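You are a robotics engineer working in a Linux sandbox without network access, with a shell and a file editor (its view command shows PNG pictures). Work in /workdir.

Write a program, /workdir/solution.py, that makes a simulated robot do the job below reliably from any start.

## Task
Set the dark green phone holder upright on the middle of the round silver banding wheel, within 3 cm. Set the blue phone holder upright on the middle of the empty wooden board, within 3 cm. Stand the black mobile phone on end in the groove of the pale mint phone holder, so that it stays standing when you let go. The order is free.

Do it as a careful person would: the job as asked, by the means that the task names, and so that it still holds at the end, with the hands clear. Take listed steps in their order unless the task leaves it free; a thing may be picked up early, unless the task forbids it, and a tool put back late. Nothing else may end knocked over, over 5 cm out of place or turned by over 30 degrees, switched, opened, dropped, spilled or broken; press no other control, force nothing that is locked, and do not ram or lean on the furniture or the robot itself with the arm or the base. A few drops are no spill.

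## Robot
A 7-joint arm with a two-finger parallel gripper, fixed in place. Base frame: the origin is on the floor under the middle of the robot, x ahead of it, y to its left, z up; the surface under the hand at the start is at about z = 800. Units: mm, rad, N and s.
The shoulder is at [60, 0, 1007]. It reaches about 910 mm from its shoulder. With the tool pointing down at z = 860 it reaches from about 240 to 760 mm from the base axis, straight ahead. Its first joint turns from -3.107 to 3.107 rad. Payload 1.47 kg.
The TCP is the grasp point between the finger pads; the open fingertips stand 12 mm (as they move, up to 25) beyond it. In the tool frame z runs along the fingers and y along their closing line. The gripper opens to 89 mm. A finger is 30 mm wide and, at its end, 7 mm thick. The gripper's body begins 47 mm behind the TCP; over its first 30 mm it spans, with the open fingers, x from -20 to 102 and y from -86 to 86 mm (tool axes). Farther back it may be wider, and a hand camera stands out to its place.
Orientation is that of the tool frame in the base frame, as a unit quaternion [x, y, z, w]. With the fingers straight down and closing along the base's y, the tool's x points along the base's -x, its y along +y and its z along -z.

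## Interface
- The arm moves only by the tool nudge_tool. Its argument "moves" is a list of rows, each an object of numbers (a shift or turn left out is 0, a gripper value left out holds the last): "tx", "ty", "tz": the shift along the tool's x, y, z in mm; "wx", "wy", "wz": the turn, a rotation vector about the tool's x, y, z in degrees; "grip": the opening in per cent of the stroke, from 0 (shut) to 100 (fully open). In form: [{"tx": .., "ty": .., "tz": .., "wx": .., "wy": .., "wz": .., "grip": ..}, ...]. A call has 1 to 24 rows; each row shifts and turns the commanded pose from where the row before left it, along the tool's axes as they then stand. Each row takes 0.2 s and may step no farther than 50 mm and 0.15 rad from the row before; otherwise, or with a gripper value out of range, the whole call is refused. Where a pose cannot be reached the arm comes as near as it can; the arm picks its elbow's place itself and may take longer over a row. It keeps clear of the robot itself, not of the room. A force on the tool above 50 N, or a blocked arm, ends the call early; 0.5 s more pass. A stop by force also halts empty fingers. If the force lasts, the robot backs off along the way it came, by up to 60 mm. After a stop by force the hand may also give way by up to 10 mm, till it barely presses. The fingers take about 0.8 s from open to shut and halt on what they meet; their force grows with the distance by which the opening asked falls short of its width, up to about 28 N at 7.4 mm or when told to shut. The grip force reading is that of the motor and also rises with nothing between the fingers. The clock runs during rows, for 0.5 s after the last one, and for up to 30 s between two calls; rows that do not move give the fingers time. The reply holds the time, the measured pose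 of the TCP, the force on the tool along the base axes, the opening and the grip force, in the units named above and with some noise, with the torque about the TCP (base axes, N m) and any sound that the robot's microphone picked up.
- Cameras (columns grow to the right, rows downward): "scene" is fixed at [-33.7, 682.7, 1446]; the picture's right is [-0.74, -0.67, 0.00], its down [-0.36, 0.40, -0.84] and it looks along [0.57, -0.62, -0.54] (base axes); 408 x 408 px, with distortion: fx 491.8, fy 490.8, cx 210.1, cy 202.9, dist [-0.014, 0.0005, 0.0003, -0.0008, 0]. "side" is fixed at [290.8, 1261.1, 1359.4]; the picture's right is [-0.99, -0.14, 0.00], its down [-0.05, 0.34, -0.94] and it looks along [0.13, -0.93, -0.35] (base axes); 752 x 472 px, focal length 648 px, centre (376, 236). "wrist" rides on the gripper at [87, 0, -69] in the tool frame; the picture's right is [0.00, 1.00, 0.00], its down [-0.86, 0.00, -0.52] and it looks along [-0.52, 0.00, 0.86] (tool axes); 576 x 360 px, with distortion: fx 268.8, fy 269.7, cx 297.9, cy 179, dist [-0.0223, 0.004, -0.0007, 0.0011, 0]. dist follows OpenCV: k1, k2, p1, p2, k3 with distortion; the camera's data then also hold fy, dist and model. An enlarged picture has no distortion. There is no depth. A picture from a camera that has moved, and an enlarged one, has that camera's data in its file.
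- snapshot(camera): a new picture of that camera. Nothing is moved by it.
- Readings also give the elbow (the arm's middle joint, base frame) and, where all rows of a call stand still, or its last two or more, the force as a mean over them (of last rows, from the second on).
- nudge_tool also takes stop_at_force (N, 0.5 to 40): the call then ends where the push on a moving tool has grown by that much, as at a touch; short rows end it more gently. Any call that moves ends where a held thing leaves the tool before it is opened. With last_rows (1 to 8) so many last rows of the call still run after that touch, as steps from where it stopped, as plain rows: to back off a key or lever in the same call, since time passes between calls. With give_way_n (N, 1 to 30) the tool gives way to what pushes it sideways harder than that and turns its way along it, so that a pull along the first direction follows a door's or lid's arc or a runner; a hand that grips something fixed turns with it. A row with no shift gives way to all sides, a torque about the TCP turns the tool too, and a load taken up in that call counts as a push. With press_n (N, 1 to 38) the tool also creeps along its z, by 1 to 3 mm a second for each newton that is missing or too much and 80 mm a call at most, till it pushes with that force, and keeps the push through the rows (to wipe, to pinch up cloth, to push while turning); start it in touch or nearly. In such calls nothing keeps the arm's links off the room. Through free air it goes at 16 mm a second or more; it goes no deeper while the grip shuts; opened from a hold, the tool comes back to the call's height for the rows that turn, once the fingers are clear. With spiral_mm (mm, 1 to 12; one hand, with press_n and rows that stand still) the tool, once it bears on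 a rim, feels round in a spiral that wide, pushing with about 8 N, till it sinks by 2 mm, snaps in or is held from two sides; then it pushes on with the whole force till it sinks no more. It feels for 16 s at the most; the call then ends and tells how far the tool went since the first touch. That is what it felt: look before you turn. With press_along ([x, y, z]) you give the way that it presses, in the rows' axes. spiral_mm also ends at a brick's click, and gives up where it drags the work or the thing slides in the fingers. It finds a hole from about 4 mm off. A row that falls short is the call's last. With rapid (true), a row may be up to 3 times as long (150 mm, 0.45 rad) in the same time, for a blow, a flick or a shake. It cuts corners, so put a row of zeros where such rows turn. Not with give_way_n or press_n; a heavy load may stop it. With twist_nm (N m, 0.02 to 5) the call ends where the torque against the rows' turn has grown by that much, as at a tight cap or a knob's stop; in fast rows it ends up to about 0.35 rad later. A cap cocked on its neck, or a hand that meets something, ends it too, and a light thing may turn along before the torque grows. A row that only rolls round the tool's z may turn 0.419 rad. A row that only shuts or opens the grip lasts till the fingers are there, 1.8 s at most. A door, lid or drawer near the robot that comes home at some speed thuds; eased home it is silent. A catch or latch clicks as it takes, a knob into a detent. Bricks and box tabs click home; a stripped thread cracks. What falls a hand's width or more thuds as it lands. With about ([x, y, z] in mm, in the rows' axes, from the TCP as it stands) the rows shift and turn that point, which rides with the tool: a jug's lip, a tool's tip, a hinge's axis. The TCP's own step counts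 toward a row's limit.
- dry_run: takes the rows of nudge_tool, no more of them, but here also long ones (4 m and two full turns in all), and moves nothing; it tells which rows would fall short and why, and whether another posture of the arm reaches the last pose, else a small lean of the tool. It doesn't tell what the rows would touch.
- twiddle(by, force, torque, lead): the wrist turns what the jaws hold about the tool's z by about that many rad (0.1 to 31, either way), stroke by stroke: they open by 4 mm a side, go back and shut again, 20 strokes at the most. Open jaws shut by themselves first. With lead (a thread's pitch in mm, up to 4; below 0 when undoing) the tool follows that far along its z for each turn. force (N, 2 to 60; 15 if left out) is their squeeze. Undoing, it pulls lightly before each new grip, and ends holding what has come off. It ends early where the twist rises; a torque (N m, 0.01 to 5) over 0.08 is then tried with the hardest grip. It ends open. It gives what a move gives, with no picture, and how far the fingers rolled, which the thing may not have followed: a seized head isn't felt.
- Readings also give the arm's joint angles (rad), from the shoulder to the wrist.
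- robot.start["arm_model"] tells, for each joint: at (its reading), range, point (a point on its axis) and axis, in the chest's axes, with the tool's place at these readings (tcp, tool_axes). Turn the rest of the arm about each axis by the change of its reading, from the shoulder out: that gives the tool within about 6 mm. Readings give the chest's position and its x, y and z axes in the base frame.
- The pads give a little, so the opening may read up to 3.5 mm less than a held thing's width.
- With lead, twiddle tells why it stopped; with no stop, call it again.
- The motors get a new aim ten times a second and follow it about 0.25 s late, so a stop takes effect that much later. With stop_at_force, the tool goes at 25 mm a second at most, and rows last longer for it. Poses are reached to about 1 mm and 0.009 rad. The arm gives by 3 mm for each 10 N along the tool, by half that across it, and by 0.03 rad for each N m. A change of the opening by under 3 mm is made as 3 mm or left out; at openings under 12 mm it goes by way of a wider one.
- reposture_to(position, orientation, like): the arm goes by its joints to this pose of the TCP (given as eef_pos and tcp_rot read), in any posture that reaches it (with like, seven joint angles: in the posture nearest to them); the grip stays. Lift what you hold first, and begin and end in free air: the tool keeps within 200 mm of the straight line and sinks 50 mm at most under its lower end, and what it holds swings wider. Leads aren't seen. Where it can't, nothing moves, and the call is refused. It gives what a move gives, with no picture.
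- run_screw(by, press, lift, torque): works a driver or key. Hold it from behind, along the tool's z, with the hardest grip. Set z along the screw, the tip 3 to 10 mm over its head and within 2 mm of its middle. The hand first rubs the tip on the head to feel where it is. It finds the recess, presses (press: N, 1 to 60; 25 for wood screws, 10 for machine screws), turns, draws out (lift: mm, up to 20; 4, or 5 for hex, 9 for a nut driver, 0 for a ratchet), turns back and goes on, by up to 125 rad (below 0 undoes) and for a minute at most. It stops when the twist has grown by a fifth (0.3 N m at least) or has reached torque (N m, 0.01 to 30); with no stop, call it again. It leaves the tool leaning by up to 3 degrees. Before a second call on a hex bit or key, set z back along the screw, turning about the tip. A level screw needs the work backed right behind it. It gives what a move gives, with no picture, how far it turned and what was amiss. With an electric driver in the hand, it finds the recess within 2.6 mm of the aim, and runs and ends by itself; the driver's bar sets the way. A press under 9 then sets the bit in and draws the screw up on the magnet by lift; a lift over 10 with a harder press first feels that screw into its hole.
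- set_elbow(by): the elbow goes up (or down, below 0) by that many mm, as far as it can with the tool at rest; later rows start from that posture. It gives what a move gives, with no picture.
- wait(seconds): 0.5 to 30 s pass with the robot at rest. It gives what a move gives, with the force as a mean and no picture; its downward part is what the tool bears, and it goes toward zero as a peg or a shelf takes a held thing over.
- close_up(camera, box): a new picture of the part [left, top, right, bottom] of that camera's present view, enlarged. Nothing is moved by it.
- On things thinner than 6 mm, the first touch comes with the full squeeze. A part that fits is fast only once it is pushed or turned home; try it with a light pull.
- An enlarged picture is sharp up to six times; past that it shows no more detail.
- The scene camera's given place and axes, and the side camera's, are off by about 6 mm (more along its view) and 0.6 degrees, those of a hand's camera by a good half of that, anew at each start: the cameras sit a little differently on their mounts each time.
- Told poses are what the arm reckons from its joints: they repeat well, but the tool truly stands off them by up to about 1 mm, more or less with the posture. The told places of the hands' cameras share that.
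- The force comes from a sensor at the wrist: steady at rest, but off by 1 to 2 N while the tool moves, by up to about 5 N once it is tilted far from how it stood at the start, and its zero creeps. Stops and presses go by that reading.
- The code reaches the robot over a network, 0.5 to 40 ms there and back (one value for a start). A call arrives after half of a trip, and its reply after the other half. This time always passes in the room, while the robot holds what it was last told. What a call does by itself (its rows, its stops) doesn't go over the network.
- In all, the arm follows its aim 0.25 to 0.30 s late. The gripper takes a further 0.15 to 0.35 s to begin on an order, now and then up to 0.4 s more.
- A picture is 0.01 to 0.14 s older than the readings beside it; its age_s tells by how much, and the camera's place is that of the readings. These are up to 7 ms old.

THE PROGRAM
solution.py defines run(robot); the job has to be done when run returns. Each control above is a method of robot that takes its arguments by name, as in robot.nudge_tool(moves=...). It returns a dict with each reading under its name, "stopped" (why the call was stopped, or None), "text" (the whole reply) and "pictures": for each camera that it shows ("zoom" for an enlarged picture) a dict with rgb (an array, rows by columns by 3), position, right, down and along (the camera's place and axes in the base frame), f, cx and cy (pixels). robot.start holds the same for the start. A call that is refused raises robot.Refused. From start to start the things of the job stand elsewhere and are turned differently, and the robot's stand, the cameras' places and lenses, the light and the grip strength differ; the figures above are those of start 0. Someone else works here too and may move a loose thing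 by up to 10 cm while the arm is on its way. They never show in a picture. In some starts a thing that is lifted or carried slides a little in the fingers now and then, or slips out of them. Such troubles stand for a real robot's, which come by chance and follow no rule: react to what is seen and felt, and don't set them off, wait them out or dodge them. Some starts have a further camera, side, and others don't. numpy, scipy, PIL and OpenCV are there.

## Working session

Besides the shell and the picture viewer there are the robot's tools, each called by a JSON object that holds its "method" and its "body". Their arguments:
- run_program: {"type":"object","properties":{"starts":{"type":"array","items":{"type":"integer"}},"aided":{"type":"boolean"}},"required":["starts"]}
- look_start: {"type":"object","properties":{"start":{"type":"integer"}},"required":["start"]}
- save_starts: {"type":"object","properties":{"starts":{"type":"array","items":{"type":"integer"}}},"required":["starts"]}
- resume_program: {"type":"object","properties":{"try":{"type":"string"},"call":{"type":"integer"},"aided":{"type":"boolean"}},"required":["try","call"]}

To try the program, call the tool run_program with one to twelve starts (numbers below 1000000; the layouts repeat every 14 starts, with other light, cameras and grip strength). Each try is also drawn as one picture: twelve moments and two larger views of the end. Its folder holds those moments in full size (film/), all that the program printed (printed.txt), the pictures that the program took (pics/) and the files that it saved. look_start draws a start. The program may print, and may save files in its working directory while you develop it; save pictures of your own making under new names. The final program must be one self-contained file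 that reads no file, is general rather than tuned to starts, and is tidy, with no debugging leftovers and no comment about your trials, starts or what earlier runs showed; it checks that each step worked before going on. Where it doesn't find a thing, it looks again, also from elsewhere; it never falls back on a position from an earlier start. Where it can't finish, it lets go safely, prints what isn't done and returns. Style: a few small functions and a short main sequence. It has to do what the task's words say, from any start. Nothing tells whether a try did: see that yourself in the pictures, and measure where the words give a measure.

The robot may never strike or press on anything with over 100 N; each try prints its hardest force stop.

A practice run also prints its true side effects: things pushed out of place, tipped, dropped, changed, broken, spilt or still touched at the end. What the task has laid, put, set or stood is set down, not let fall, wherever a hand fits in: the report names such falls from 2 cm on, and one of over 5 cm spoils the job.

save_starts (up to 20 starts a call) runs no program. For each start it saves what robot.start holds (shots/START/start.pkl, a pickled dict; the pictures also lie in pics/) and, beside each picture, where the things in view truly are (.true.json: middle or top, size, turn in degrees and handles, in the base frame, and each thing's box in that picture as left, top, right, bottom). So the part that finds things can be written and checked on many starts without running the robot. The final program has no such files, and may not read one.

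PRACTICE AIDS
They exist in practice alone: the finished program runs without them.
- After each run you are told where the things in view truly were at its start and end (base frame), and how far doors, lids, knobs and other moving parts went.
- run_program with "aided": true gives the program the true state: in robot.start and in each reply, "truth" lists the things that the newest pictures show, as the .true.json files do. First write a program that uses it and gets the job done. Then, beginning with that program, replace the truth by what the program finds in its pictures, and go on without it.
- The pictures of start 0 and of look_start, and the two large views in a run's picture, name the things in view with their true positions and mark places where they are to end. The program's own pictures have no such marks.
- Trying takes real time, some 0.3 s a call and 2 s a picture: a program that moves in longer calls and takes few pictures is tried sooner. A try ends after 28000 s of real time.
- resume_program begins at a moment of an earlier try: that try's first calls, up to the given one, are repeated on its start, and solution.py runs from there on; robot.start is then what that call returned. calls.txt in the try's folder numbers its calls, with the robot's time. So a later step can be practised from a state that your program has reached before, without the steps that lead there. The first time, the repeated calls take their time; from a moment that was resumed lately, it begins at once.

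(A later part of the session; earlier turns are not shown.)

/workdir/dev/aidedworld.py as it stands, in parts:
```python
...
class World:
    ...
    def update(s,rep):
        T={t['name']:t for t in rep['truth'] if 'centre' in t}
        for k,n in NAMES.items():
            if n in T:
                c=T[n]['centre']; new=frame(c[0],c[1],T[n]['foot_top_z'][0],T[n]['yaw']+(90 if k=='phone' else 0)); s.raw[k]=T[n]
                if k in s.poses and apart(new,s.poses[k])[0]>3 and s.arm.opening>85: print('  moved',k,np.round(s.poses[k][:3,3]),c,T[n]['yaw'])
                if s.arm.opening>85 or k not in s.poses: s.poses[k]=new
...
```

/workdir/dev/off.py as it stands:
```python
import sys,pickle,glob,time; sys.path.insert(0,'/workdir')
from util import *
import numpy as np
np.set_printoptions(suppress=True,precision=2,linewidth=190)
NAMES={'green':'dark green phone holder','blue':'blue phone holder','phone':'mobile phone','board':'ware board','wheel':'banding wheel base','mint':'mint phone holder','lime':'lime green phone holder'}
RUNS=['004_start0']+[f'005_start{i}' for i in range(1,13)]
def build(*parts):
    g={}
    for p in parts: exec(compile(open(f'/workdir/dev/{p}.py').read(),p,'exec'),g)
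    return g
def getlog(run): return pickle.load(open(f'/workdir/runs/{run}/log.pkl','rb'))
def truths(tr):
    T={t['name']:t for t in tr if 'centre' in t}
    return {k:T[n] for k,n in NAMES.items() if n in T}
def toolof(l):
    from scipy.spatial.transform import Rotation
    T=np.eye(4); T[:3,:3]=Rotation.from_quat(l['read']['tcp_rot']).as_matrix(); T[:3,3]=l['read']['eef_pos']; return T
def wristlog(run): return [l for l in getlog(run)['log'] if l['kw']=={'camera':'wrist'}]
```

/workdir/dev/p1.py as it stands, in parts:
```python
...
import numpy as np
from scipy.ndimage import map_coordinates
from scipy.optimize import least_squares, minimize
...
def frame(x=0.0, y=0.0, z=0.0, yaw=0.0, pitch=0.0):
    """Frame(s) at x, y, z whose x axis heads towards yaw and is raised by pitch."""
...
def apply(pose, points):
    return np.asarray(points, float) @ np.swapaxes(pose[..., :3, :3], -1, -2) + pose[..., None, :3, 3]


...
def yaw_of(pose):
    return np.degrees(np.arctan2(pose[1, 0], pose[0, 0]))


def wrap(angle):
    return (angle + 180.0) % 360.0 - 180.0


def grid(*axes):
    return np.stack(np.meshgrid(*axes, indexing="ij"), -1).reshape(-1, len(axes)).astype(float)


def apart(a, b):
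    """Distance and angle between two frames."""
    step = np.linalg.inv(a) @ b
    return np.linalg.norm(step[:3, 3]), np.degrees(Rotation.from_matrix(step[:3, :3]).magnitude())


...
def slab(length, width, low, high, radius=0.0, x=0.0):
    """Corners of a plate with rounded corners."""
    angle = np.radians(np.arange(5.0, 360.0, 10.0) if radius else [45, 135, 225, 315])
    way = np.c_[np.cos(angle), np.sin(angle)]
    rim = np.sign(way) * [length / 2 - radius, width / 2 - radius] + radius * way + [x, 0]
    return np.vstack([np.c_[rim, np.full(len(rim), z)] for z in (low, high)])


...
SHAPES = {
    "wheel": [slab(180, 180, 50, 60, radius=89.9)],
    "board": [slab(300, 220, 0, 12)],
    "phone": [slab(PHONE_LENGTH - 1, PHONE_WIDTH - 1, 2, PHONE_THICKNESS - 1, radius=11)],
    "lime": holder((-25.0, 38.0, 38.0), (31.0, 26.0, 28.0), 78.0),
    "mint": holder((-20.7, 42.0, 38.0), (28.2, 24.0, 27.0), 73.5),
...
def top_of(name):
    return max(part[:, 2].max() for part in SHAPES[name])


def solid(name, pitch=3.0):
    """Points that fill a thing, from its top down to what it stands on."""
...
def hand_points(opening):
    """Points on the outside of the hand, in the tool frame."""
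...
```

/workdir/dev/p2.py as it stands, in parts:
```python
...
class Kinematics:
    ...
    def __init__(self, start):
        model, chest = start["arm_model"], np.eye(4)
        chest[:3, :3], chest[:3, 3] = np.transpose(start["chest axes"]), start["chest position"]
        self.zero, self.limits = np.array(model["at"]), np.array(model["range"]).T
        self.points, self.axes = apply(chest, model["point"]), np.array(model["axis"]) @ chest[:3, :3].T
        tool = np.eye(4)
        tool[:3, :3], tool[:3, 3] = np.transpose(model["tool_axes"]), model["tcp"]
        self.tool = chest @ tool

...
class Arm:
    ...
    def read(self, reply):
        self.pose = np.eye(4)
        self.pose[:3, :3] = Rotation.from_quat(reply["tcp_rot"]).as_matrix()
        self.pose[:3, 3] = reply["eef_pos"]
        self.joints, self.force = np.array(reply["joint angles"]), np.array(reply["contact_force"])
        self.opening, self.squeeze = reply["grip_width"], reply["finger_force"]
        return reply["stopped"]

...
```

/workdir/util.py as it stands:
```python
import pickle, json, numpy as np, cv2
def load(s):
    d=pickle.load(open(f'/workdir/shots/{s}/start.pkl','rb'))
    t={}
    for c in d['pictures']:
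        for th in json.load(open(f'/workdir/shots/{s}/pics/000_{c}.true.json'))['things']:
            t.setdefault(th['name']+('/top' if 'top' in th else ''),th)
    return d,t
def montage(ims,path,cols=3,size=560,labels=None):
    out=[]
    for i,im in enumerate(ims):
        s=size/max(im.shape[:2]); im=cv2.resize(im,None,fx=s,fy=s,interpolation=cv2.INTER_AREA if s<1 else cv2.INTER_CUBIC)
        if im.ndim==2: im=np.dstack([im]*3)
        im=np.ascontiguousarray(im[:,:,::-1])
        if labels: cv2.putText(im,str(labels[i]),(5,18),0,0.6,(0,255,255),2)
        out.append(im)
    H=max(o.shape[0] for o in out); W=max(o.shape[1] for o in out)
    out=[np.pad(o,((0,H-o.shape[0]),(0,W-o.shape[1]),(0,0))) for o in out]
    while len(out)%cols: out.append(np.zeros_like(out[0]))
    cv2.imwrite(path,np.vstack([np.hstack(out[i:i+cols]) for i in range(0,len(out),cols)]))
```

View /tmp/m.png

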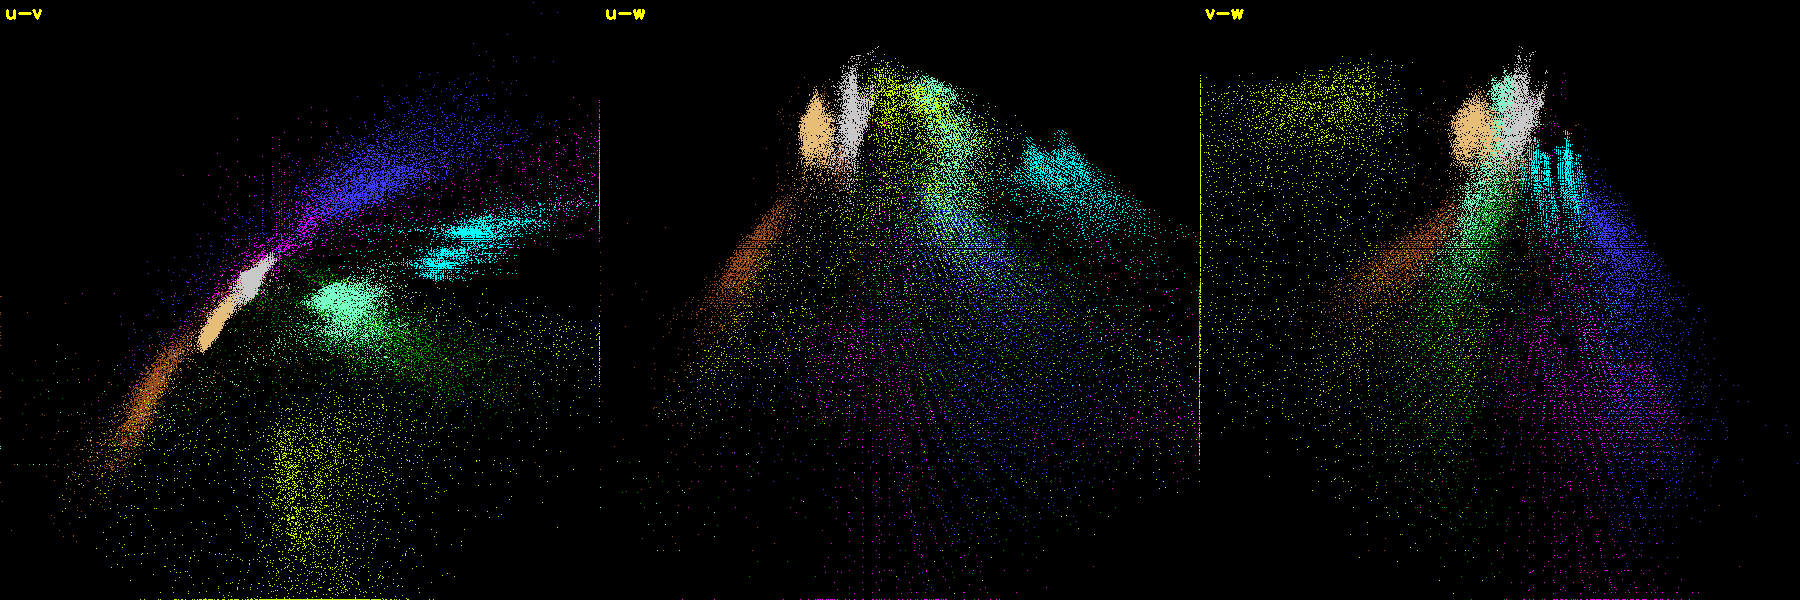

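```bash
cd /workdir && cat > dev/p3a.py <<'E'


# ---------------------------------------------------------------- pictures

# Straight edges of an open finger's outline, in the tool frame.
FINGER_EDGES = [((-10, 44.4, 10.6), (10, 44.4, 10.6)), ((-14.3, 44.4, -22), (-14.3, 44.4, 5)),
                ((16.0, 51.4, -3), (16.0, 51.4, 6)), ((16.2, 51.4, -26), (16.2, 51.4, -12)),
                ((14.8, 47.5, 10.5), (14.8, 50.5, 10.5))]

# Ranges of colours_of(), less the table's colour.
COLOURS = {
    "wheel": [(0.17, 0.35), (0.25, 0.50), (0.3, 3.0)],
    "board": [(0.05, 0.21), (0.03, 0.29), (0.4, 1.4)],
    "mint": [(0.34, 0.66), (0.00, 0.38), (0.1, 3.0)],
    "green": [(0.33, 1.50), (-0.2, 0.38), (-3.0, 0.25)],
    "blue": [(0.28, 1.20), (0.50, 1.30), (-3.0, 0.45)],
    "cards": [(0.62, 1.40), (0.28, 0.68), (0.05, 1.2)],
    "black": [(0.15, 3.00), (0.25, 1.20), (-3.0, -0.35)],
}
# Where each thing shows which colour.
LOOKS = {name: [(name, SHAPES[name])] for name in ("wheel", "board", "mint", "green", "blue")}
LOOKS["phone"] = [("cards", [slab(72, 60, 10.5, 10.5, x=-12.5)]),
                  ("black", [slab(50, 70, 10.5, 10.5, x=50), slab(25, 70, 10.5, 10.5, x=-62.5)])]


def nudged(pose, change):
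    """A frame shifted along and turned about its own axes."""
    step = frame(*change[:3])
    step[:3, :3] = Rotation.from_rotvec(change[3:], degrees=True).as_matrix()
    return pose @ step


def colours_of(rgb):
    """Green over red, blue over green, and brightness, as logarithms."""
    red, green, blue = np.log(cv2.GaussianBlur(np.float32(rgb), (0, 0), 0.7) + 6).transpose(2, 0, 1)
    return np.dstack([green - red, blue - green, green])


def grown(mask, by):
    """A mask grown by so many pixels, or shrunk."""
    disc = cv2.getStructuringElement(cv2.MORPH_ELLIPSE, (2 * int(abs(by)) + 1,) * 2)
    return (cv2.dilate if by > 0 else cv2.erode)(mask, disc)


class View:
    """A camera without distortion, the colours it saw and the pixels that nothing hides."""

    def __init__(self, lens, pose, free, colours=None):
        self.lens, self.pose, self.free, self.colours = lens, pose, free, colours

    def project(self, points):
        seen = (points - self.pose[:3, 3]) @ (self.pose[:3, :3] @ self.lens.T)
        return np.clip(seen[..., :2] / np.maximum(seen[..., 2:], 1.0), -1500, 1500)

    def outline(self, parts, pose):
        """The pixels that convex parts at a pose cover."""
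        mask = np.zeros(self.free.shape, np.uint8)
        for part in parts:
            corners = np.int32(np.rint(16 * self.project(apply(pose, part))))
            cv2.fillConvexPoly(mask, cv2.convexHull(corners), 1, shift=4)
        return mask

    def sample(self, image, points):
        """The image's values where a grid of points appears; 0 outside."""
        return cv2.remap(np.float32(image), np.float32(self.project(points)), None, cv2.INTER_LINEAR)

    def likeness(self, colour):
        low, high = np.float32(COLOURS[colour]).T
        margin = np.minimum(self.colours - low, high - self.colours) / np.float32([0.06, 0.08, 0.25])
        return np.clip(0.5 + margin.min(-1), 0, 1)

    def around(self, points, size=300):
        """The part of the view around some points, brought to a fixed size."""
        pixels = self.project(points)
        scale = 0.65 * size / max(np.ptp(pixels, axis=0).max(), 20.0)
        warp = np.c_[scale * np.eye(2), size / 2 - scale * (pixels.min(0) + pixels.max(0)) / 2]
        free, colours = (cv2.warpAffine(image, warp, (size, size)) for image in (self.free, self.colours))
        return View(np.vstack([warp, [0, 0, 1]]) @ self.lens, self.pose, free, colours)


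def undistorted(picture):
    """The lens and pose of a picture's camera, and its colours."""
    lens = np.array([[picture["f"], 0, picture["cx"]], [0, picture["fy"], picture["cy"]], [0, 0, 1]])
    pose = np.eye(4)
    pose[:3] = np.transpose([picture[key] for key in ("right", "down", "along", "position")])
    rgb = cv2.undistort(picture["rgb"], lens, np.array(picture["dist"], float))
    return View(lens, pose, np.pad(np.ones(np.subtract(rgb.shape[:2], 6), np.uint8), 3), colours_of(rgb))


def mount_error(views, tools):
    """How far the camera sits off its given place on the hand, from the outline of the open fingers."""
    red = np.max([view.colours[..., 2] - view.colours[..., 0] for view in views], 0)
    red = cv2.resize(red, None, fx=3, fy=3, interpolation=cv2.INTER_CUBIC)
    dark = np.uint8(red < np.percentile(red[len(red) * 2 // 3:], [10, 50]).mean())
    distance = (cv2.distanceTransform(1 - dark, cv2.DIST_L2, 0) - cv2.distanceTransform(dark, cv2.DIST_L2, 0)) / 3
    edges = np.vstack([np.linspace(a, b, 8) for a, b in FINGER_EDGES])
    edges = np.vstack([edges, edges * [1, -1, 1]])
    given = np.mean([np.linalg.inv(tool) @ view.pose for view, tool in zip(views, tools)], 0)

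    def misfit(mount):
        pixels = View(views[0].lens, nudged(given, mount), None).project(edges)
        return np.r_[map_coordinates(distance, 3 * pixels.T[::-1] + 1, order=1, mode="nearest"),
                     mount[:3] / 3.5, mount[3:] / 0.35]

    guesses = np.c_[grid([-4, 0, 4], [-4, 0, 4]), np.zeros((9, 4))]
    fits = [least_squares(misfit, guess, loss="soft_l1", x_scale=[1, 1, 1, 0.1, 0.1, 0.1]) for guess in guesses]
    return min(fits, key=lambda fit: fit.cost).x


def corrected(view, mount, table_colour, tool, opening):
    """The view from the camera's true place, with colours relative to the table's and without the fingers."""
    view = View(view.lens, nudged(view.pose, mount), view.free, view.colours - table_colour)
    finger = hand_points(opening)[:30]
    view.free = view.free & ~grown(view.outline([finger, finger * [1, -1, 1]], tool), 2)
    return view


def belonging(view, mask):
    """For each pixel, from -1 to 1: whether its colour is found inside the mask or around it."""
    bins = np.int32(np.clip((view.colours - [-0.5, -0.8, -2.8]) / [0.04, 0.05, 0.14], 0, 39))
    index = np.ravel_multi_index(bins.transpose(2, 0, 1), (40,) * 3)
    inside, outside = (
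        gaussian_filter(np.bincount(index[region & view.free > 0], minlength=40 ** 3).reshape((40,) * 3)
                        / max(1, np.sum(region & view.free)), 1.2).ravel()
        for region in (grown(mask, -4), grown(mask, 30) - grown(mask, 4)))
    return np.float32((inside - outside) / (inside + outside + 1e-6))[index] * view.free


def match(views, name, pose):
    """From -1 to 1: how well the views show the thing's colours at a pose, and none around it."""
    scores = []
    for colour, parts in LOOKS[name]:
        sums = np.zeros((2, 2))
        for view in views:
            whole = view.outline(SHAPES[name], pose)
            regions = np.stack([view.outline(parts, pose), grown(whole, 24) - grown(whole, 4)]) * view.free
            sums += np.c_[(regions * view.likeness(colour)).sum((1, 2)), regions.sum((1, 2))]
        inside, outside = sums[:, 0] / np.maximum(sums[:, 1], 1)
        scores.append(inside - outside)
    return min(scores)


def nearby(views, name, pose):
    """Cut-outs of the views that show most of the thing at a pose."""
    points = apply(pose, solid(name, 20.0))
    return [view.around(points) for view in views if view.sample(view.free, points[None]).mean() > 0.5]


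def fit(views, name, guesses, axes):
    """The pose near one of the guesses whose outline fits best; it changes along the given axes of nudged()."""
    shapes = [SHAPES[name]] + [parts for colour, parts in LOOKS[name] if colour == "cards"]
    ways = np.eye(6)[axes]
    for size in (4.0, 1.5):
        maps = [(view, parts, belonging(view, view.outline(parts, guesses[0]))) for view in views for parts in shapes]

        def misfit(change, guess):
            pose = nudged(guess, change @ ways)
            return -sum(np.vdot(view.outline(parts, pose), weights) for view, parts, weights in maps)

        options = dict(initial_simplex=size * np.eye(len(axes) + 1)[:, 1:], xatol=0.1, fatol=np.inf)
        fits = [minimize(misfit, 0 * ways[:, 0], (guess,), "Nelder-Mead", options=options) for guess in guesses]
        global LAST; LAST=sorted(f.fun for f in fits)
        guesses = [nudged(guesses[i], fits[i].x @ ways) for i in np.argsort([fit.fun for fit in fits])]
    return guesses[0]


CELL = 4.0
AREA = np.stack(np.meshgrid(np.arange(100, 1100, CELL), np.arange(-600, 700, CELL)), -1)


def search(views, name, ground, taken):
    """Where on the ground, but not in the taken cells, the thing's colours and size are best found."""
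    points = np.dstack([AREA, ground + 0.8 * top_of(name)])
    seen = np.maximum(sum(view.sample(view.free, points) for view in views), 0.5)
    maps = {colour: sum(view.sample(view.likeness(colour) * view.free, points) for view in views) / seen * ~taken
            for colour, _ in LOOKS[name]}
    half = int(np.ptp(SHAPES[name][0], axis=0).max() * 0.7 / CELL) + 8
    overhead = View(np.array([[1e5 / CELL, 0, half], [0, 1e5 / CELL, half], [0, 0, 1]]), frame(z=-1e5),
                    np.ones((2 * half + 1,) * 2))
    found = []
    for yaw in np.arange(0, {"wheel": 1, "phone": 360}.get(name, 180), 7.5):
        whole, score = overhead.outline(SHAPES[name], frame(yaw=yaw)), 1.0
        ring = grown(whole, 4) - whole
        for colour, parts in LOOKS[name]:
            inside = overhead.outline(parts, frame(yaw=yaw))
            score = np.minimum(score, cv2.filter2D(maps[colour], -1, inside / inside.sum() - ring / ring.sum()))
        best = np.unravel_index(score.argmax(), score.shape)
        found.append((score[best], *AREA[best], ground[best], yaw))
    global SC; SC=max(found)[0]
    return frame(*max(found)[1:])
E
sed -i 's/^from scipy.ndimage import map_coordinates/from scipy.ndimage import gaussian_filter, map_coordinates/' dev/p1.py
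cat >> dev/off.py <<'E'
def prep(g,run):
    L=wristlog(run); R=[g['undistorted'](l['pic']) for l in L]; tools=[toolof(l) for l in L]
    mount=g['mount_error'](R[:6],tools[:6]); tab=np.median([v.colours[:200] for v in R[:6]],(0,1,2))
    return L,[g['corrected'](v,mount,tab,t,l['read']['grip_width']) for v,t,l in zip(R,tools,L)],mount
def tpose(g,k,t): return g['frame'](*t['centre'][:2],t['foot_top_z'][0],t['yaw']+(90 if k=='phone' else 0))
E
cat > /tmp/a.py <<'E'
import sys; sys.path.insert(0,'/workdir/dev')
from off import *
g=build('p1','p2','p3a'); globals().update(g)
np.set_printoptions(precision=1)
for r in RUNS:
    L,V,mount=prep(g,r); T={}
    for l in L[:6]: T.update(truths(l['truth']))
    o=r[4:].ljust(8); t0=time.time()
    for k in ('wheel','board','phone','mint','green','blue'):
        P=search(V[:6],k,np.full(AREA.shape[:2],800.),np.zeros(AREA.shape[:2],bool))
        cut=nearby(V[:6],k,P); turns=(0,90,180,270) if k in('mint','green','blue') else (0,)
        Q=fit(cut,k,[P@frame(yaw=a) for a in turns],[0,1] if k=='wheel' else [0,1,5])
        tp=tpose(g,k,T[k]); e=wrap(yaw_of(Q)-yaw_of(tp)); e=0 if k=='wheel' else (e+90)%180-90 if k=='board' else e
        o+=f" |{k[:2]} {g['SC']:.2f} {match(cut,k,Q):.2f} {Q[0,3]-tp[0,3]:4.1f} {Q[1,3]-tp[1,3]:4.1f} {e:4.0f}"
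    print(o,round(time.time()-t0,1))
E
python3 /tmp/a.py
```

```text
start0   |wh 0.84 0.94  1.8  4.8    0 |bo 0.93 0.95  2.7  2.2    0 |ph 0.79 0.87  2.6  4.8    0 |mi 0.80 0.86  3.0  4.7    0 |gr 0.66 0.74  2.9  5.7    1 |bl 0.82 0.90  3.3  3.6   -1 4.1
start1   |wh 0.81 0.92  0.6  6.2    0 |bo 0.83 0.91  4.2  0.5   -0 |ph 0.69 0.74  0.0  6.4    0 |mi 0.80 0.86 -0.2  6.7    0 |gr 0.62 0.67  1.6  6.1    0 |bl 0.82 0.83  0.8  6.3   -0 4.1
start2   |wh 0.80 0.92 -0.7  3.0    0 |bo 0.92 0.96 -0.6  2.9    1 |ph 0.68 0.81 -1.5  3.4    0 |mi 0.80 0.85 -2.1  3.9   -0 |gr 0.74 0.82 -0.2  3.4   -1 |bl 0.80 0.87 -0.8  3.1   -0 4.3
start3   |wh 0.86 0.95  0.5  2.7    0 |bo 0.83 0.89  1.8  1.4   -1 |ph 0.71 0.83  0.6  3.5    0 |mi 0.79 0.85  0.2  4.2    0 |gr 0.68 0.73  1.4  3.4   -1 |bl 0.82 0.86  1.7  4.1    2 3.3
start4   |wh 0.93 0.96 -2.9  0.4    0 |bo 0.89 0.96 -0.6  5.1   -1 |ph 0.78 0.85 -3.8  1.2   -1 |mi 0.72 0.77 -4.4  1.6   -0 |gr 0.69 0.74 -5.3 -0.4    0 |bl 0.72 0.80 -1.5  2.3    1 2.9
start5   |wh 0.92 0.96 -3.2  1.5    0 |bo 0.83 0.91 -6.5  3.9   -1 |ph 0.72 0.83 -4.9  2.9   -0 |mi 0.72 0.79 -4.8  3.9    0 |gr 0.60 0.71 -3.1  2.9   -0 |bl 0.79 0.85 -2.7  2.8    0 4.3
start6   |wh 0.74 0.95  2.8  5.4    0 |bo 0.85 0.88  4.2  3.4   -0 |ph 0.74 0.87  1.5  6.7   -0 |mi 0.79 0.84  1.7  6.0    0 |gr 0.63 0.68  3.7  5.6   -1 |bl 0.81 0.81  4.6  4.5    1 4.1
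start7   |wh 0.86 0.93 -1.6  4.9    0 |bo 0.85 0.89 -0.8  3.7    0 |ph 0.79 0.86 -2.3  5.6   -0 |mi 0.80 0.87 -2.7  4.9   -0 |gr 0.60 0.67 -2.7  5.4   -1 |bl 0.82 0.85 -3.0  5.1   -0 4.1
start8   |wh 0.85 0.95  0.4  6.1    0 |bo 0.83 0.91  1.1  6.2    1 |ph 0.64 0.74 -0.1  7.5   -0 |mi 0.84 0.88 -0.4  7.8   -0 |gr 0.58 0.59 -0.2  6.7    0 |bl 0.80 0.88  0.5  7.9    0 4.2
start9   |wh 0.86 0.94  1.0  2.9    0 |bo 0.90 0.93  1.1  0.7    0 |ph 0.76 0.85  1.5  2.9    0 |mi 0.79 0.85  1.7  2.2   -0 |gr 0.64 0.69  1.7  1.2   -0 |bl 0.79 0.86  2.7  1.6    1 3.6
start10  |wh 0.77 0.97  1.2  2.3    0 |bo 0.81 0.90  1.8  2.3   -1 |ph 0.71 0.77  0.7  3.5    1 |mi 0.65 0.74  1.9  1.3   -1 |gr 0.64 0.69  0.9  4.5   -0 |bl 0.82 0.86  1.5  2.6    1 3.8
start11  |wh 0.81 0.88 -1.6  4.7    0 |bo 0.86 0.94  3.9  3.5   -0 |ph 0.74 0.81 -0.5  5.1    1 |mi 0.80 0.86 -2.9  6.5   -1 |gr 0.63 0.72 -2.2  5.7   -0 |bl 0.76 0.81 -3.2  2.1   -0 2.9
start12  |wh 0.86 0.94  0.5  2.3    0 |bo 0.93 0.94  1.2  2.3   -0 |ph 0.68 0.81  1.4  2.7    0 |mi 0.83 0.89  1.9  2.4   -0 |gr 0.77 0.85  1.3  2.8    0 |bl 0.87 0.92  1.1  2.0   -0 3.0
```

```bash
cd /workdir && cat > dev/truemount.py <<'E'
import sys; sys.path.insert(0,'/workdir/dev')
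from off import *
g=build('p1','p2','p3a'); globals().update(g)
out={}
for r in RUNS:
    L,V,mount=prep(g,r); obs=[]
    for i,(l,v) in enumerate(zip(L,V)):
        if l['read']['grip_width']<88: continue
        for k,t in truths(l['truth']).items():
            if k in('lime','board') or t.get('tilt',0): continue
            tp=tpose(g,k,t); pts=apply(tp,solid(k,20.))
            if v.sample(v.free,pts[None]).mean()<0.97: continue
            cut=[v.around(pts)]
            Q=fit(cut,k,[tp],[0,1] if k=='wheel' else [0,1,5])
            if match(cut,k,Q)<0.6 or apart(Q,tp)[0]>12: continue
            h={'wheel':58,'phone':9}.get(k,19)
            c=apply(np.linalg.inv(v.pose),apply(Q,[[0,0,h]]))[0]
            obs.append((undistorted(l['pic']).pose,c[:2]/c[2],apply(tp,[[0,0,h]])[0],k,c[2]))
    def res(m):
        o=[]
        for pose,uv,P,k,z in obs:
            c=apply(np.linalg.inv(nudged(pose,m)),[P])[0]; o+=list((c[:2]-uv*c[2])/(0.4+z/600))
        return np.r_[o,m[:3]/3.5,m[3:]/0.35]
    f=least_squares(res,mount,loss='soft_l1'); out[r]=(f.x,obs)
    print(r,len(obs),'true',f.x,'finger',mount,'rms',np.std(f.fun).round(2), np.sqrt(np.diag(np.linalg.inv(f.jac.T@f.jac))),flush=True)
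pickle.dump(out,open('/tmp/truemount.pkl','wb'))
E
python3 dev/truemount.py
```

```text
004_start0 20 true [ 2.36  4.36  1.62 -0.42 -0.38  0.13] finger [0.84 6.02 0.87 0.47 0.15 0.06] rms 0.62 [0.79 0.75 0.71 0.12 0.12 0.12]
005_start1 66 true [-1.7   3.89 -0.24 -0.08  0.34  0.18] finger [-0.89  4.88 -0.05  0.92  0.25  0.14] rms 0.55 [0.61 0.65 0.46 0.09 0.09 0.07]
005_start2 22 true [-1.64  0.92 -3.3  -0.07  0.12  0.04] finger [-1.38  1.52 -3.68  0.5  -0.09  0.08] rms 0.58 [0.63 0.63 0.69 0.11 0.1  0.09]
005_start3 26 true [-0.35  0.45 -5.02 -0.08 -0.09 -0.19] finger [-0.49  1.26 -4.95  0.56 -0.11 -0.18] rms 0.72 [0.73 0.73 0.86 0.12 0.11 0.12]
005_start4 51 true [-4.45  2.58 -1.08 -0.12 -0.28  0.02] finger [-2.49  3.25  0.09  0.12 -1.15  0.25] rms 0.75 [0.65 0.62 0.56 0.1  0.09 0.07]
005_start5 35 true [-4.22 -0.06 -2.21  0.    0.27  0.5 ] finger [-2.7   0.59 -0.1   0.47 -0.51  0.62] rms 0.52 [0.56 0.58 0.67 0.1  0.09 0.09]
005_start6 21 true [ 0.65 -1.84 -3.98 -0.4  -0.16 -0.07] finger [ 0.2   0.06 -4.58  0.71  0.19 -0.13] rms 0.65 [0.6  0.77 0.64 0.13 0.1  0.1 ]
005_start7 18 true [-3.01 -2.08  0.39 -0.05 -0.04  0.09] finger [-1.77  0.09  0.59  0.92 -0.45 -0.07] rms 0.87 [0.68 0.77 0.92 0.14 0.11 0.13]
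005_start8 19 true [-0.62  2.07 -1.96 -0.16  0.05 -0.12] finger [ 0.08  3.65 -1.32  1.05 -0.02 -0.12] rms 0.5 [0.63 0.74 0.96 0.12 0.11 0.13]
005_start9 20 true [ 0.78 -0.81  3.24 -0.05  0.11  0.05] finger [ 0.28  1.15  3.68  0.62  0.38 -0.16] rms 0.54 [0.58 0.64 0.56 0.12 0.1  0.11]
005_start10 13 true [-1.89 -3.08 -5.44  0.03  0.35  0.11] finger [-2.17 -1.38 -4.45  0.79  0.39  0.11] rms 0.56 [0.7  0.77 0.87 0.13 0.11 0.11]
005_start11 19 true [-2.33 -3.03 -3.58  0.28  0.06 -0.15] finger [-1.27 -1.46 -4.19  1.18 -0.44  0.08] rms 0.89 [0.71 0.98 0.88 0.16 0.11 0.1 ]
005_start12 29 true [-0.71  2.9  -1.91 -0.1   0.3   0.35] finger [ 0.09  4.08 -1.27  0.43  0.33  0.33] rms 0.66 [0.56 0.6  0.74 0.1  0.09 0.12]
```

```bash
cd /workdir && cat > /tmp/a.py <<'E'
import sys; sys.path.insert(0,'/workdir/dev')
from off import *
g=build('p1','p2','p3a'); globals().update(g)
TM=pickle.load(open('/tmp/truemount.pkl','rb'))
D=[];ims=[]
for r in RUNS:
    L=wristlog(r)
    for S in (L[:6],L[-6:]):
        views=[undistorted(l['pic']) for l in S]; tools=[toolof(l) for l in S]
        red = np.max([view.colours[..., 2] - view.colours[..., 0] for view in views], 0)
        red = cv2.resize(red, None, fx=3, fy=3, interpolation=cv2.INTER_CUBIC)
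        dark = np.uint8(red < np.percentile(red[len(red) * 2 // 3:], [10, 50]).mean())
        distance = (cv2.distanceTransform(1 - dark, cv2.DIST_L2, 0) - cv2.distanceTransform(dark, cv2.DIST_L2, 0)) / 3
        given = np.mean([np.linalg.inv(tool) @ view.pose for view, tool in zip(views, tools)], 0)
        D.append((distance,View(views[0].lens,nudged(given,TM[r][0]),None),given,TM[r][0]))
E=np.array(FINGER_EDGES,float)
def resid(E,d,v):
    e=np.array([np.linspace(a,b,8) for a,b in E]); e=np.stack([e,e*[1,-1,1]])
    p=v.project(e.reshape(-1,3)); return map_coordinates(d,3*p.T[::-1]+1,order=1,mode='nearest').reshape(2,len(E),8)
R=np.array([resid(E,d,v) for d,v,_,_ in D]); print(np.median(R,0)); print(R.std(0).mean(2))
for j in (2,8,14,22):
    d,v,_,_=D[j]; im=np.dstack([np.uint8(d>0)*200]*3)
    e=np.vstack([np.linspace(a,b,8) for a,b in E]); e=np.vstack([e,e*[1,-1,1]])
    for p in v.project(e): cv2.circle(im,tuple(np.int32(3*p+1)),2,(255,0,0),-1)
    ims.append(im[630:,200:1600])
montage(ims,'/tmp/m.png',1,1400)
pickle.dump(D,open('/tmp/D.pkl','wb')) if 0 else None
E
python3 /tmp/a.py
```

```text
[[[ 0.36  0.39  0.43  0.47  0.53  0.59  0.44  0.45]
  [-1.06 -0.15  0.01  0.21  0.19  0.01  0.38  0.19]
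  [ 1.2   1.13  0.87  0.82  1.07  1.18  1.12  1.18]
  [-2.36 -2.13 -2.06 -1.84 -1.69 -1.37 -1.22 -1.07]
  [ 0.46  0.46  0.48  0.47  0.44  0.36  0.58  0.49]]

 [[ 0.52  0.43  0.42  0.5   0.62  0.81  0.97  1.01]
  [ 0.48  1.16  1.05  1.04  0.71  0.67  0.53  0.76]
  [ 0.7   0.61  0.62  0.69  0.85  0.92  0.81  0.94]
  [-2.52 -2.64 -2.52 -2.38 -2.62 -2.74 -2.6  -2.28]
  [ 0.49  0.58  0.64  0.64  0.64  0.64  0.64  0.64]]]
[[1.31 1.3  2.78 3.41 1.8 ]
 [1.56 1.57 3.02 3.51 1.98]]
```

View /tmp/m.png

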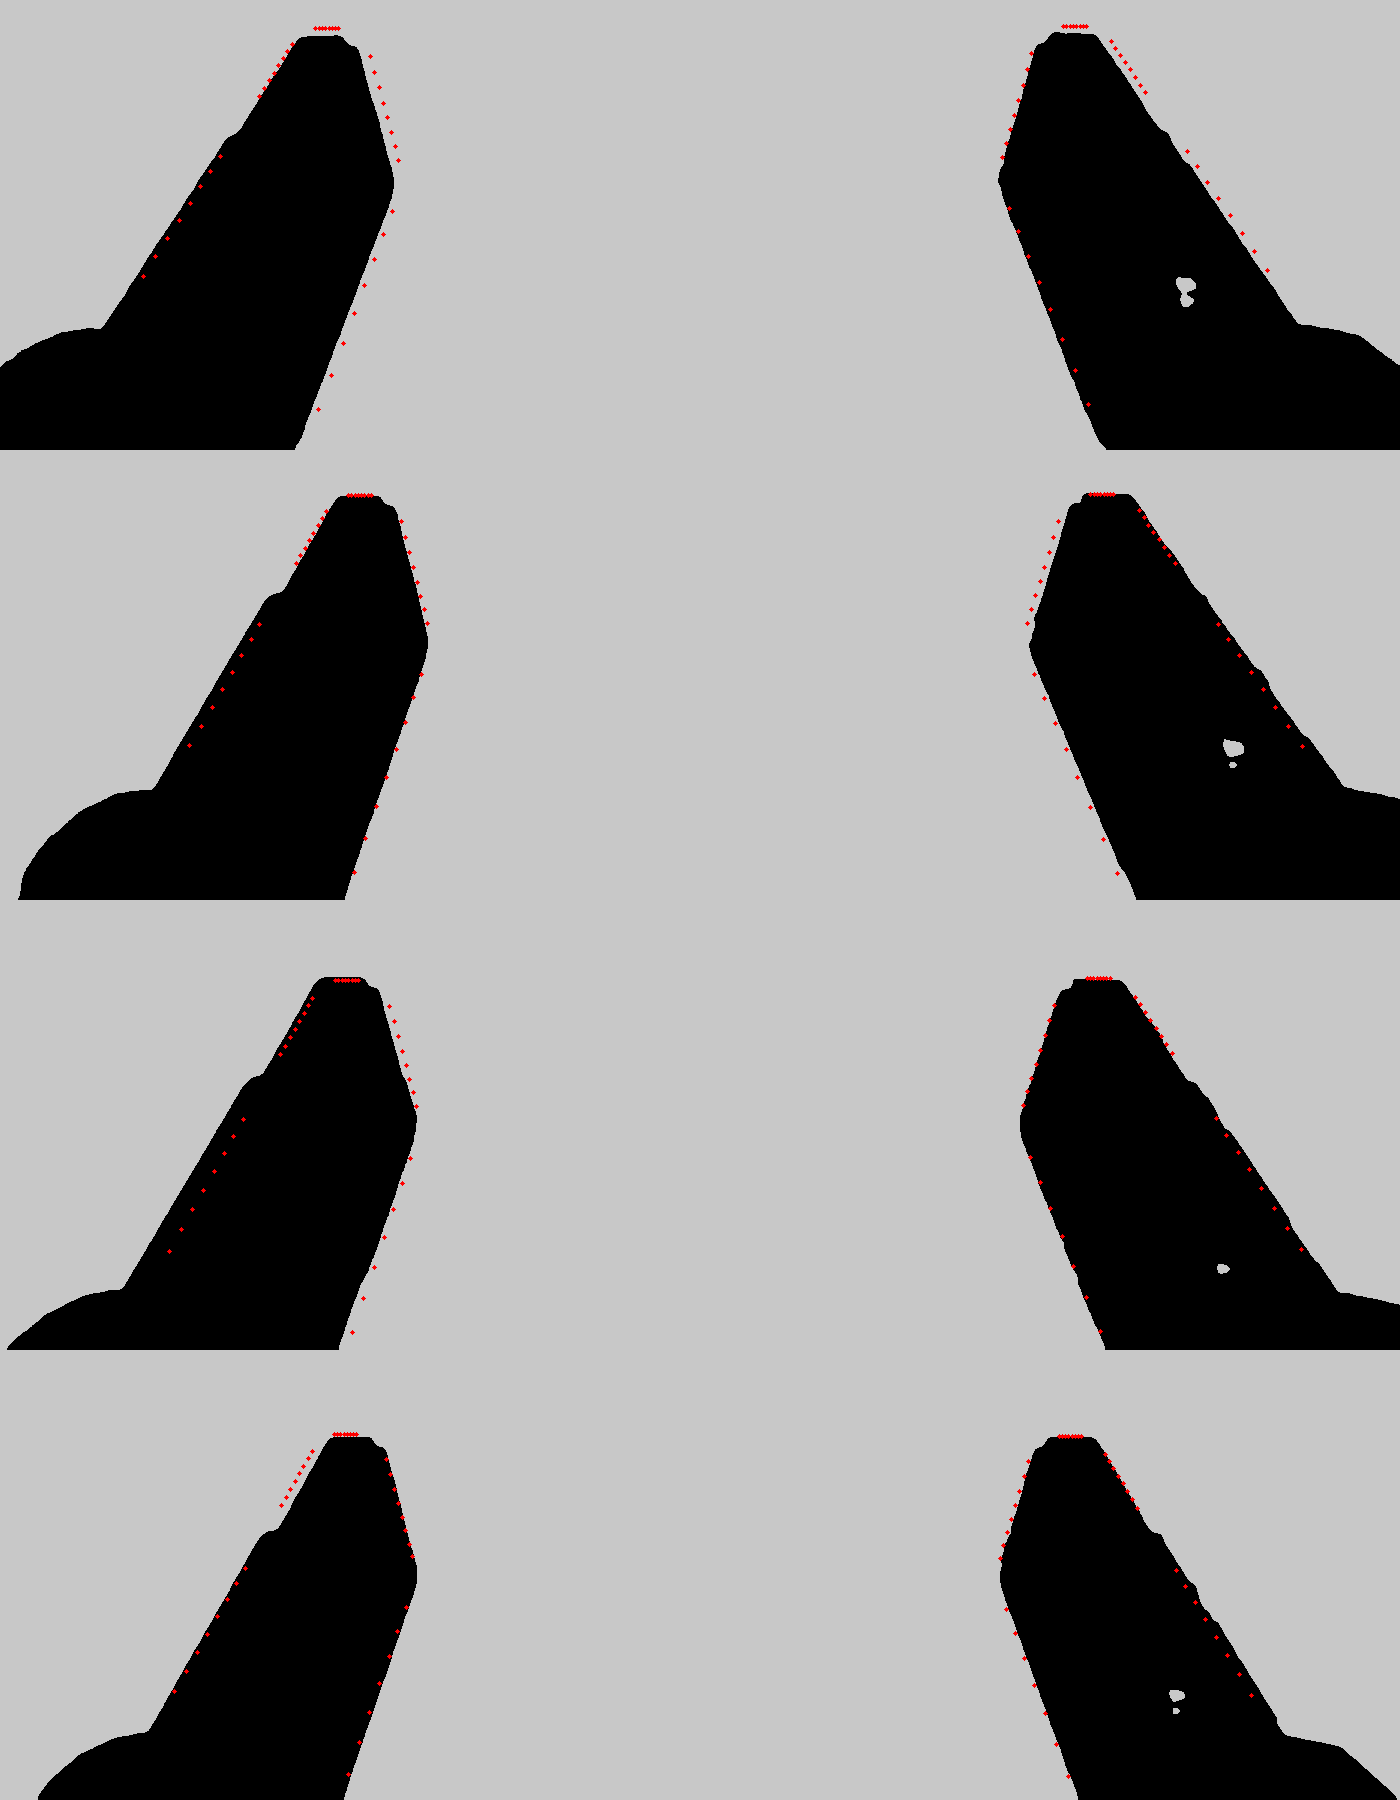

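```bash
cd /workdir && cat > /tmp/b.py <<'E'
exec(open('/tmp/a.py').read().split("R=np.array([resid")[0])
def edges(p):
    F=E.copy()
    F[0,:,2]+=p[0:2]; F[1,:,0]+=p[2:4]; F[2,:,0]+=p[4:6]; F[3,:,0]+=p[6:8]; F[4,:,0]+=p[8]
    return F
def objres(r,m):
    o=[]
    for pose,uv,P,k,z in TM[r][1]:
        c=apply(np.linalg.inv(nudged(pose,m)),[P])[0]; o+=list((c[:2]-uv*c[2])/(0.4+z/600))
    return np.array(o)
def res(x):
    F=edges(x[:9]); o=[x[:9]/3]
    for i,r in enumerate(RUNS):
        m=x[9+6*i:15+6*i]; o+=[objres(r,m),m[:3]/3.5,m[3:]/0.3]
        for d,v,given,_ in D[2*i:2*i+2]: o.append(0.5*resid(F,d,View(v.lens,nudged(given,m),None)).ravel())
    return np.concatenate(o)
x0=np.r_[np.zeros(9),np.concatenate([TM[r][0] for r in RUNS])]
f=least_squares(res,x0,loss='soft_l1',diff_step=None,max_nfev=25)
F=edges(f.x[:9]); print(F.round(2).tolist()); M=f.x[9:].reshape(-1,6); print(M,M.mean(0),M.std(0))
for i,r in enumerate(RUNS):
    print(r,np.std(objres(r,M[i])).round(2),[np.std(resid(F,d,View(v.lens,nudged(given,M[i]),None))).round(2) for d,v,given,_ in D[2*i:2*i+2]])
for sr in (0.35,0.15,0.07,0.02):
    errs=[]
    for i,r in enumerate(RUNS):
        for d,v,given,_ in D[2*i:2*i+2]:
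            m=least_squares(lambda m:np.r_[resid(F,d,View(v.lens,nudged(given,m),None)).ravel(),m[:3]/3.5,m[3:]/sr],M[i],loss='soft_l1').x
            P=[[0,0,110],[0,0,200],[0,0,420],[200,0,420]]
            errs.append((apply(nudged(np.eye(4),m),P)-apply(nudged(np.eye(4),M[i]),P)).ravel())
    print(sr,np.sqrt(np.mean(np.square(errs),0)),np.abs(errs).max(0))
pickle.dump(M,open('/tmp/M.pkl','wb'))
E
time python3 /tmp/b.py
```

```text
[[[-10.0, 44.4, 10.39], [10.0, 44.4, 10.12]], [[-13.99, 44.4, -22.0], [-14.09, 44.4, 5.0]], [[15.5, 51.4, -3.0], [15.28, 51.4, 6.0]], [[17.07, 51.4, -26.0], [16.91, 51.4, -12.0]], [[14.55, 47.5, 10.5], [14.55, 50.5, 10.5]]]
[[ 2.24  4.08  0.5  -0.45 -0.38  0.27]
 [-0.95  3.02 -0.11 -0.2   0.25  0.14]
 [-1.76  0.49 -3.77 -0.15  0.11  0.03]
 [-0.41  0.06 -5.07 -0.13 -0.1  -0.13]
 [-4.51  3.15 -0.72 -0.03 -0.28  0.03]
 [-4.29 -0.07 -0.79  0.02  0.26  0.49]
 [ 0.69 -1.68 -4.25 -0.33 -0.11 -0.12]
 [-2.3  -1.39  0.72  0.06 -0.14 -0.03]
 [-0.26  1.54 -1.41 -0.22  0.04 -0.25]
 [ 0.76  0.14  3.47  0.03  0.13  0.02]
 [-2.32 -2.62 -4.71  0.1   0.41  0.08]
 [-2.53 -2.89 -4.14  0.29  0.05 -0.05]
 [ 0.12  3.4  -2.04 -0.05  0.22  0.22]] [-1.19  0.56 -1.72 -0.08  0.04  0.06] [1.91 2.25 2.47 0.19 0.22 0.19]
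004_start0 0.68 [np.float32(1.28), np.float32(6.44)]
005_start1 0.58 [np.float32(0.65), np.float32(0.59)]
005_start2 0.61 [np.float32(0.59), np.float32(0.62)]
005_start3 0.74 [np.float32(0.46), np.float32(0.51)]
005_start4 0.77 [np.float32(0.73), np.float32(0.72)]
005_start5 0.57 [np.float32(0.87), np.float32(0.73)]
005_start6 0.73 [np.float32(0.64), np.float32(0.87)]
005_start7 0.99 [np.float32(0.79), np.float32(0.85)]
005_start8 0.61 [np.float32(0.61), np.float32(0.53)]
005_start9 0.66 [np.float32(0.79), np.float32(0.72)]
005_start10 0.54 [np.float32(0.75), np.float32(0.67)]
005_start11 0.98 [np.float32(0.69), np.float32(0.61)]
005_start12 0.73 [np.float32(0.7), np.float32(0.69)]
0.35 [0.38 0.71 0.45 0.34 0.88 0.45 1.71 1.44 0.45 1.69 2.5  1.59] [ 1.88  3.56  1.53  0.87  4.18  1.54  6.8   5.69  1.58  6.7  11.89  7.17]
0.15 [0.27 0.85 0.32 0.69 1.21 0.32 1.86 2.14 0.32 1.84 1.16 1.06] [ 1.26  4.28  0.58  3.2   6.    0.58  7.93 10.22  0.58  7.8   4.38  3.89]
0.07 [0.13 0.96 0.33 0.49 1.16 0.33 1.81 1.8  0.34 1.8  1.71 1.34] [0.35 4.83 0.69 2.16 5.76 0.69 8.29 8.02 0.69 8.24 7.53 6.09]
0.02 [0.19 0.83 0.33 0.41 1.26 0.33 1.19 2.42 0.33 1.19 2.65 0.78] [ 0.51  4.19  0.72  0.91  6.24  0.72  2.23 11.25  0.71  2.22 12.18  1.75]
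real	0m18.395s
user	0m19.817s
sys	0m0.621s
```

```bash
cd /workdir && sed -i 's/^F=edges(f.x\[:9\]); print.*$/F=edges(f.x[:9]); M=f.x[9:].reshape(-1,6); print(F.round(2).tolist())/; s/^def edges(p):/D[1]=D[0]\ndef edges(p):/; s/^    print(r,np.std(objres.*$/    pass/' /tmp/b.py && python3 /tmp/b.py
```

```text
[[[-10.0, 44.4, 10.3], [10.0, 44.4, 10.11]], [[-14.06, 44.4, -22.0], [-14.1, 44.4, 5.0]], [[15.48, 51.4, -3.0], [15.38, 51.4, 6.0]], [[17.2, 51.4, -26.0], [16.92, 51.4, -12.0]], [[14.67, 47.5, 10.5], [14.67, 50.5, 10.5]]]
0.35 [0.09 0.09 0.27 0.39 0.38 0.27 1.41 1.18 0.27 1.42 1.1  1.01] [0.2  0.18 0.52 1.07 1.02 0.52 4.02 3.24 0.52 4.03 2.89 3.17]
0.15 [0.07 0.08 0.25 0.26 0.31 0.25 0.89 0.92 0.25 0.89 0.88 0.61] [0.18 0.17 0.48 0.66 0.59 0.48 2.28 1.87 0.47 2.28 1.64 1.68]
0.07 [0.1  0.09 0.29 0.22 0.33 0.29 0.66 0.98 0.29 0.66 0.94 0.52] [0.22 0.25 0.66 0.63 0.84 0.66 1.73 2.27 0.66 1.72 1.89 1.5 ]
0.02 [0.18 0.1  0.32 0.41 0.39 0.32 1.22 1.19 0.31 1.22 1.39 0.85] [0.5  0.21 0.62 0.92 0.8  0.62 2.31 2.38 0.61 2.3  3.16 1.72]
```

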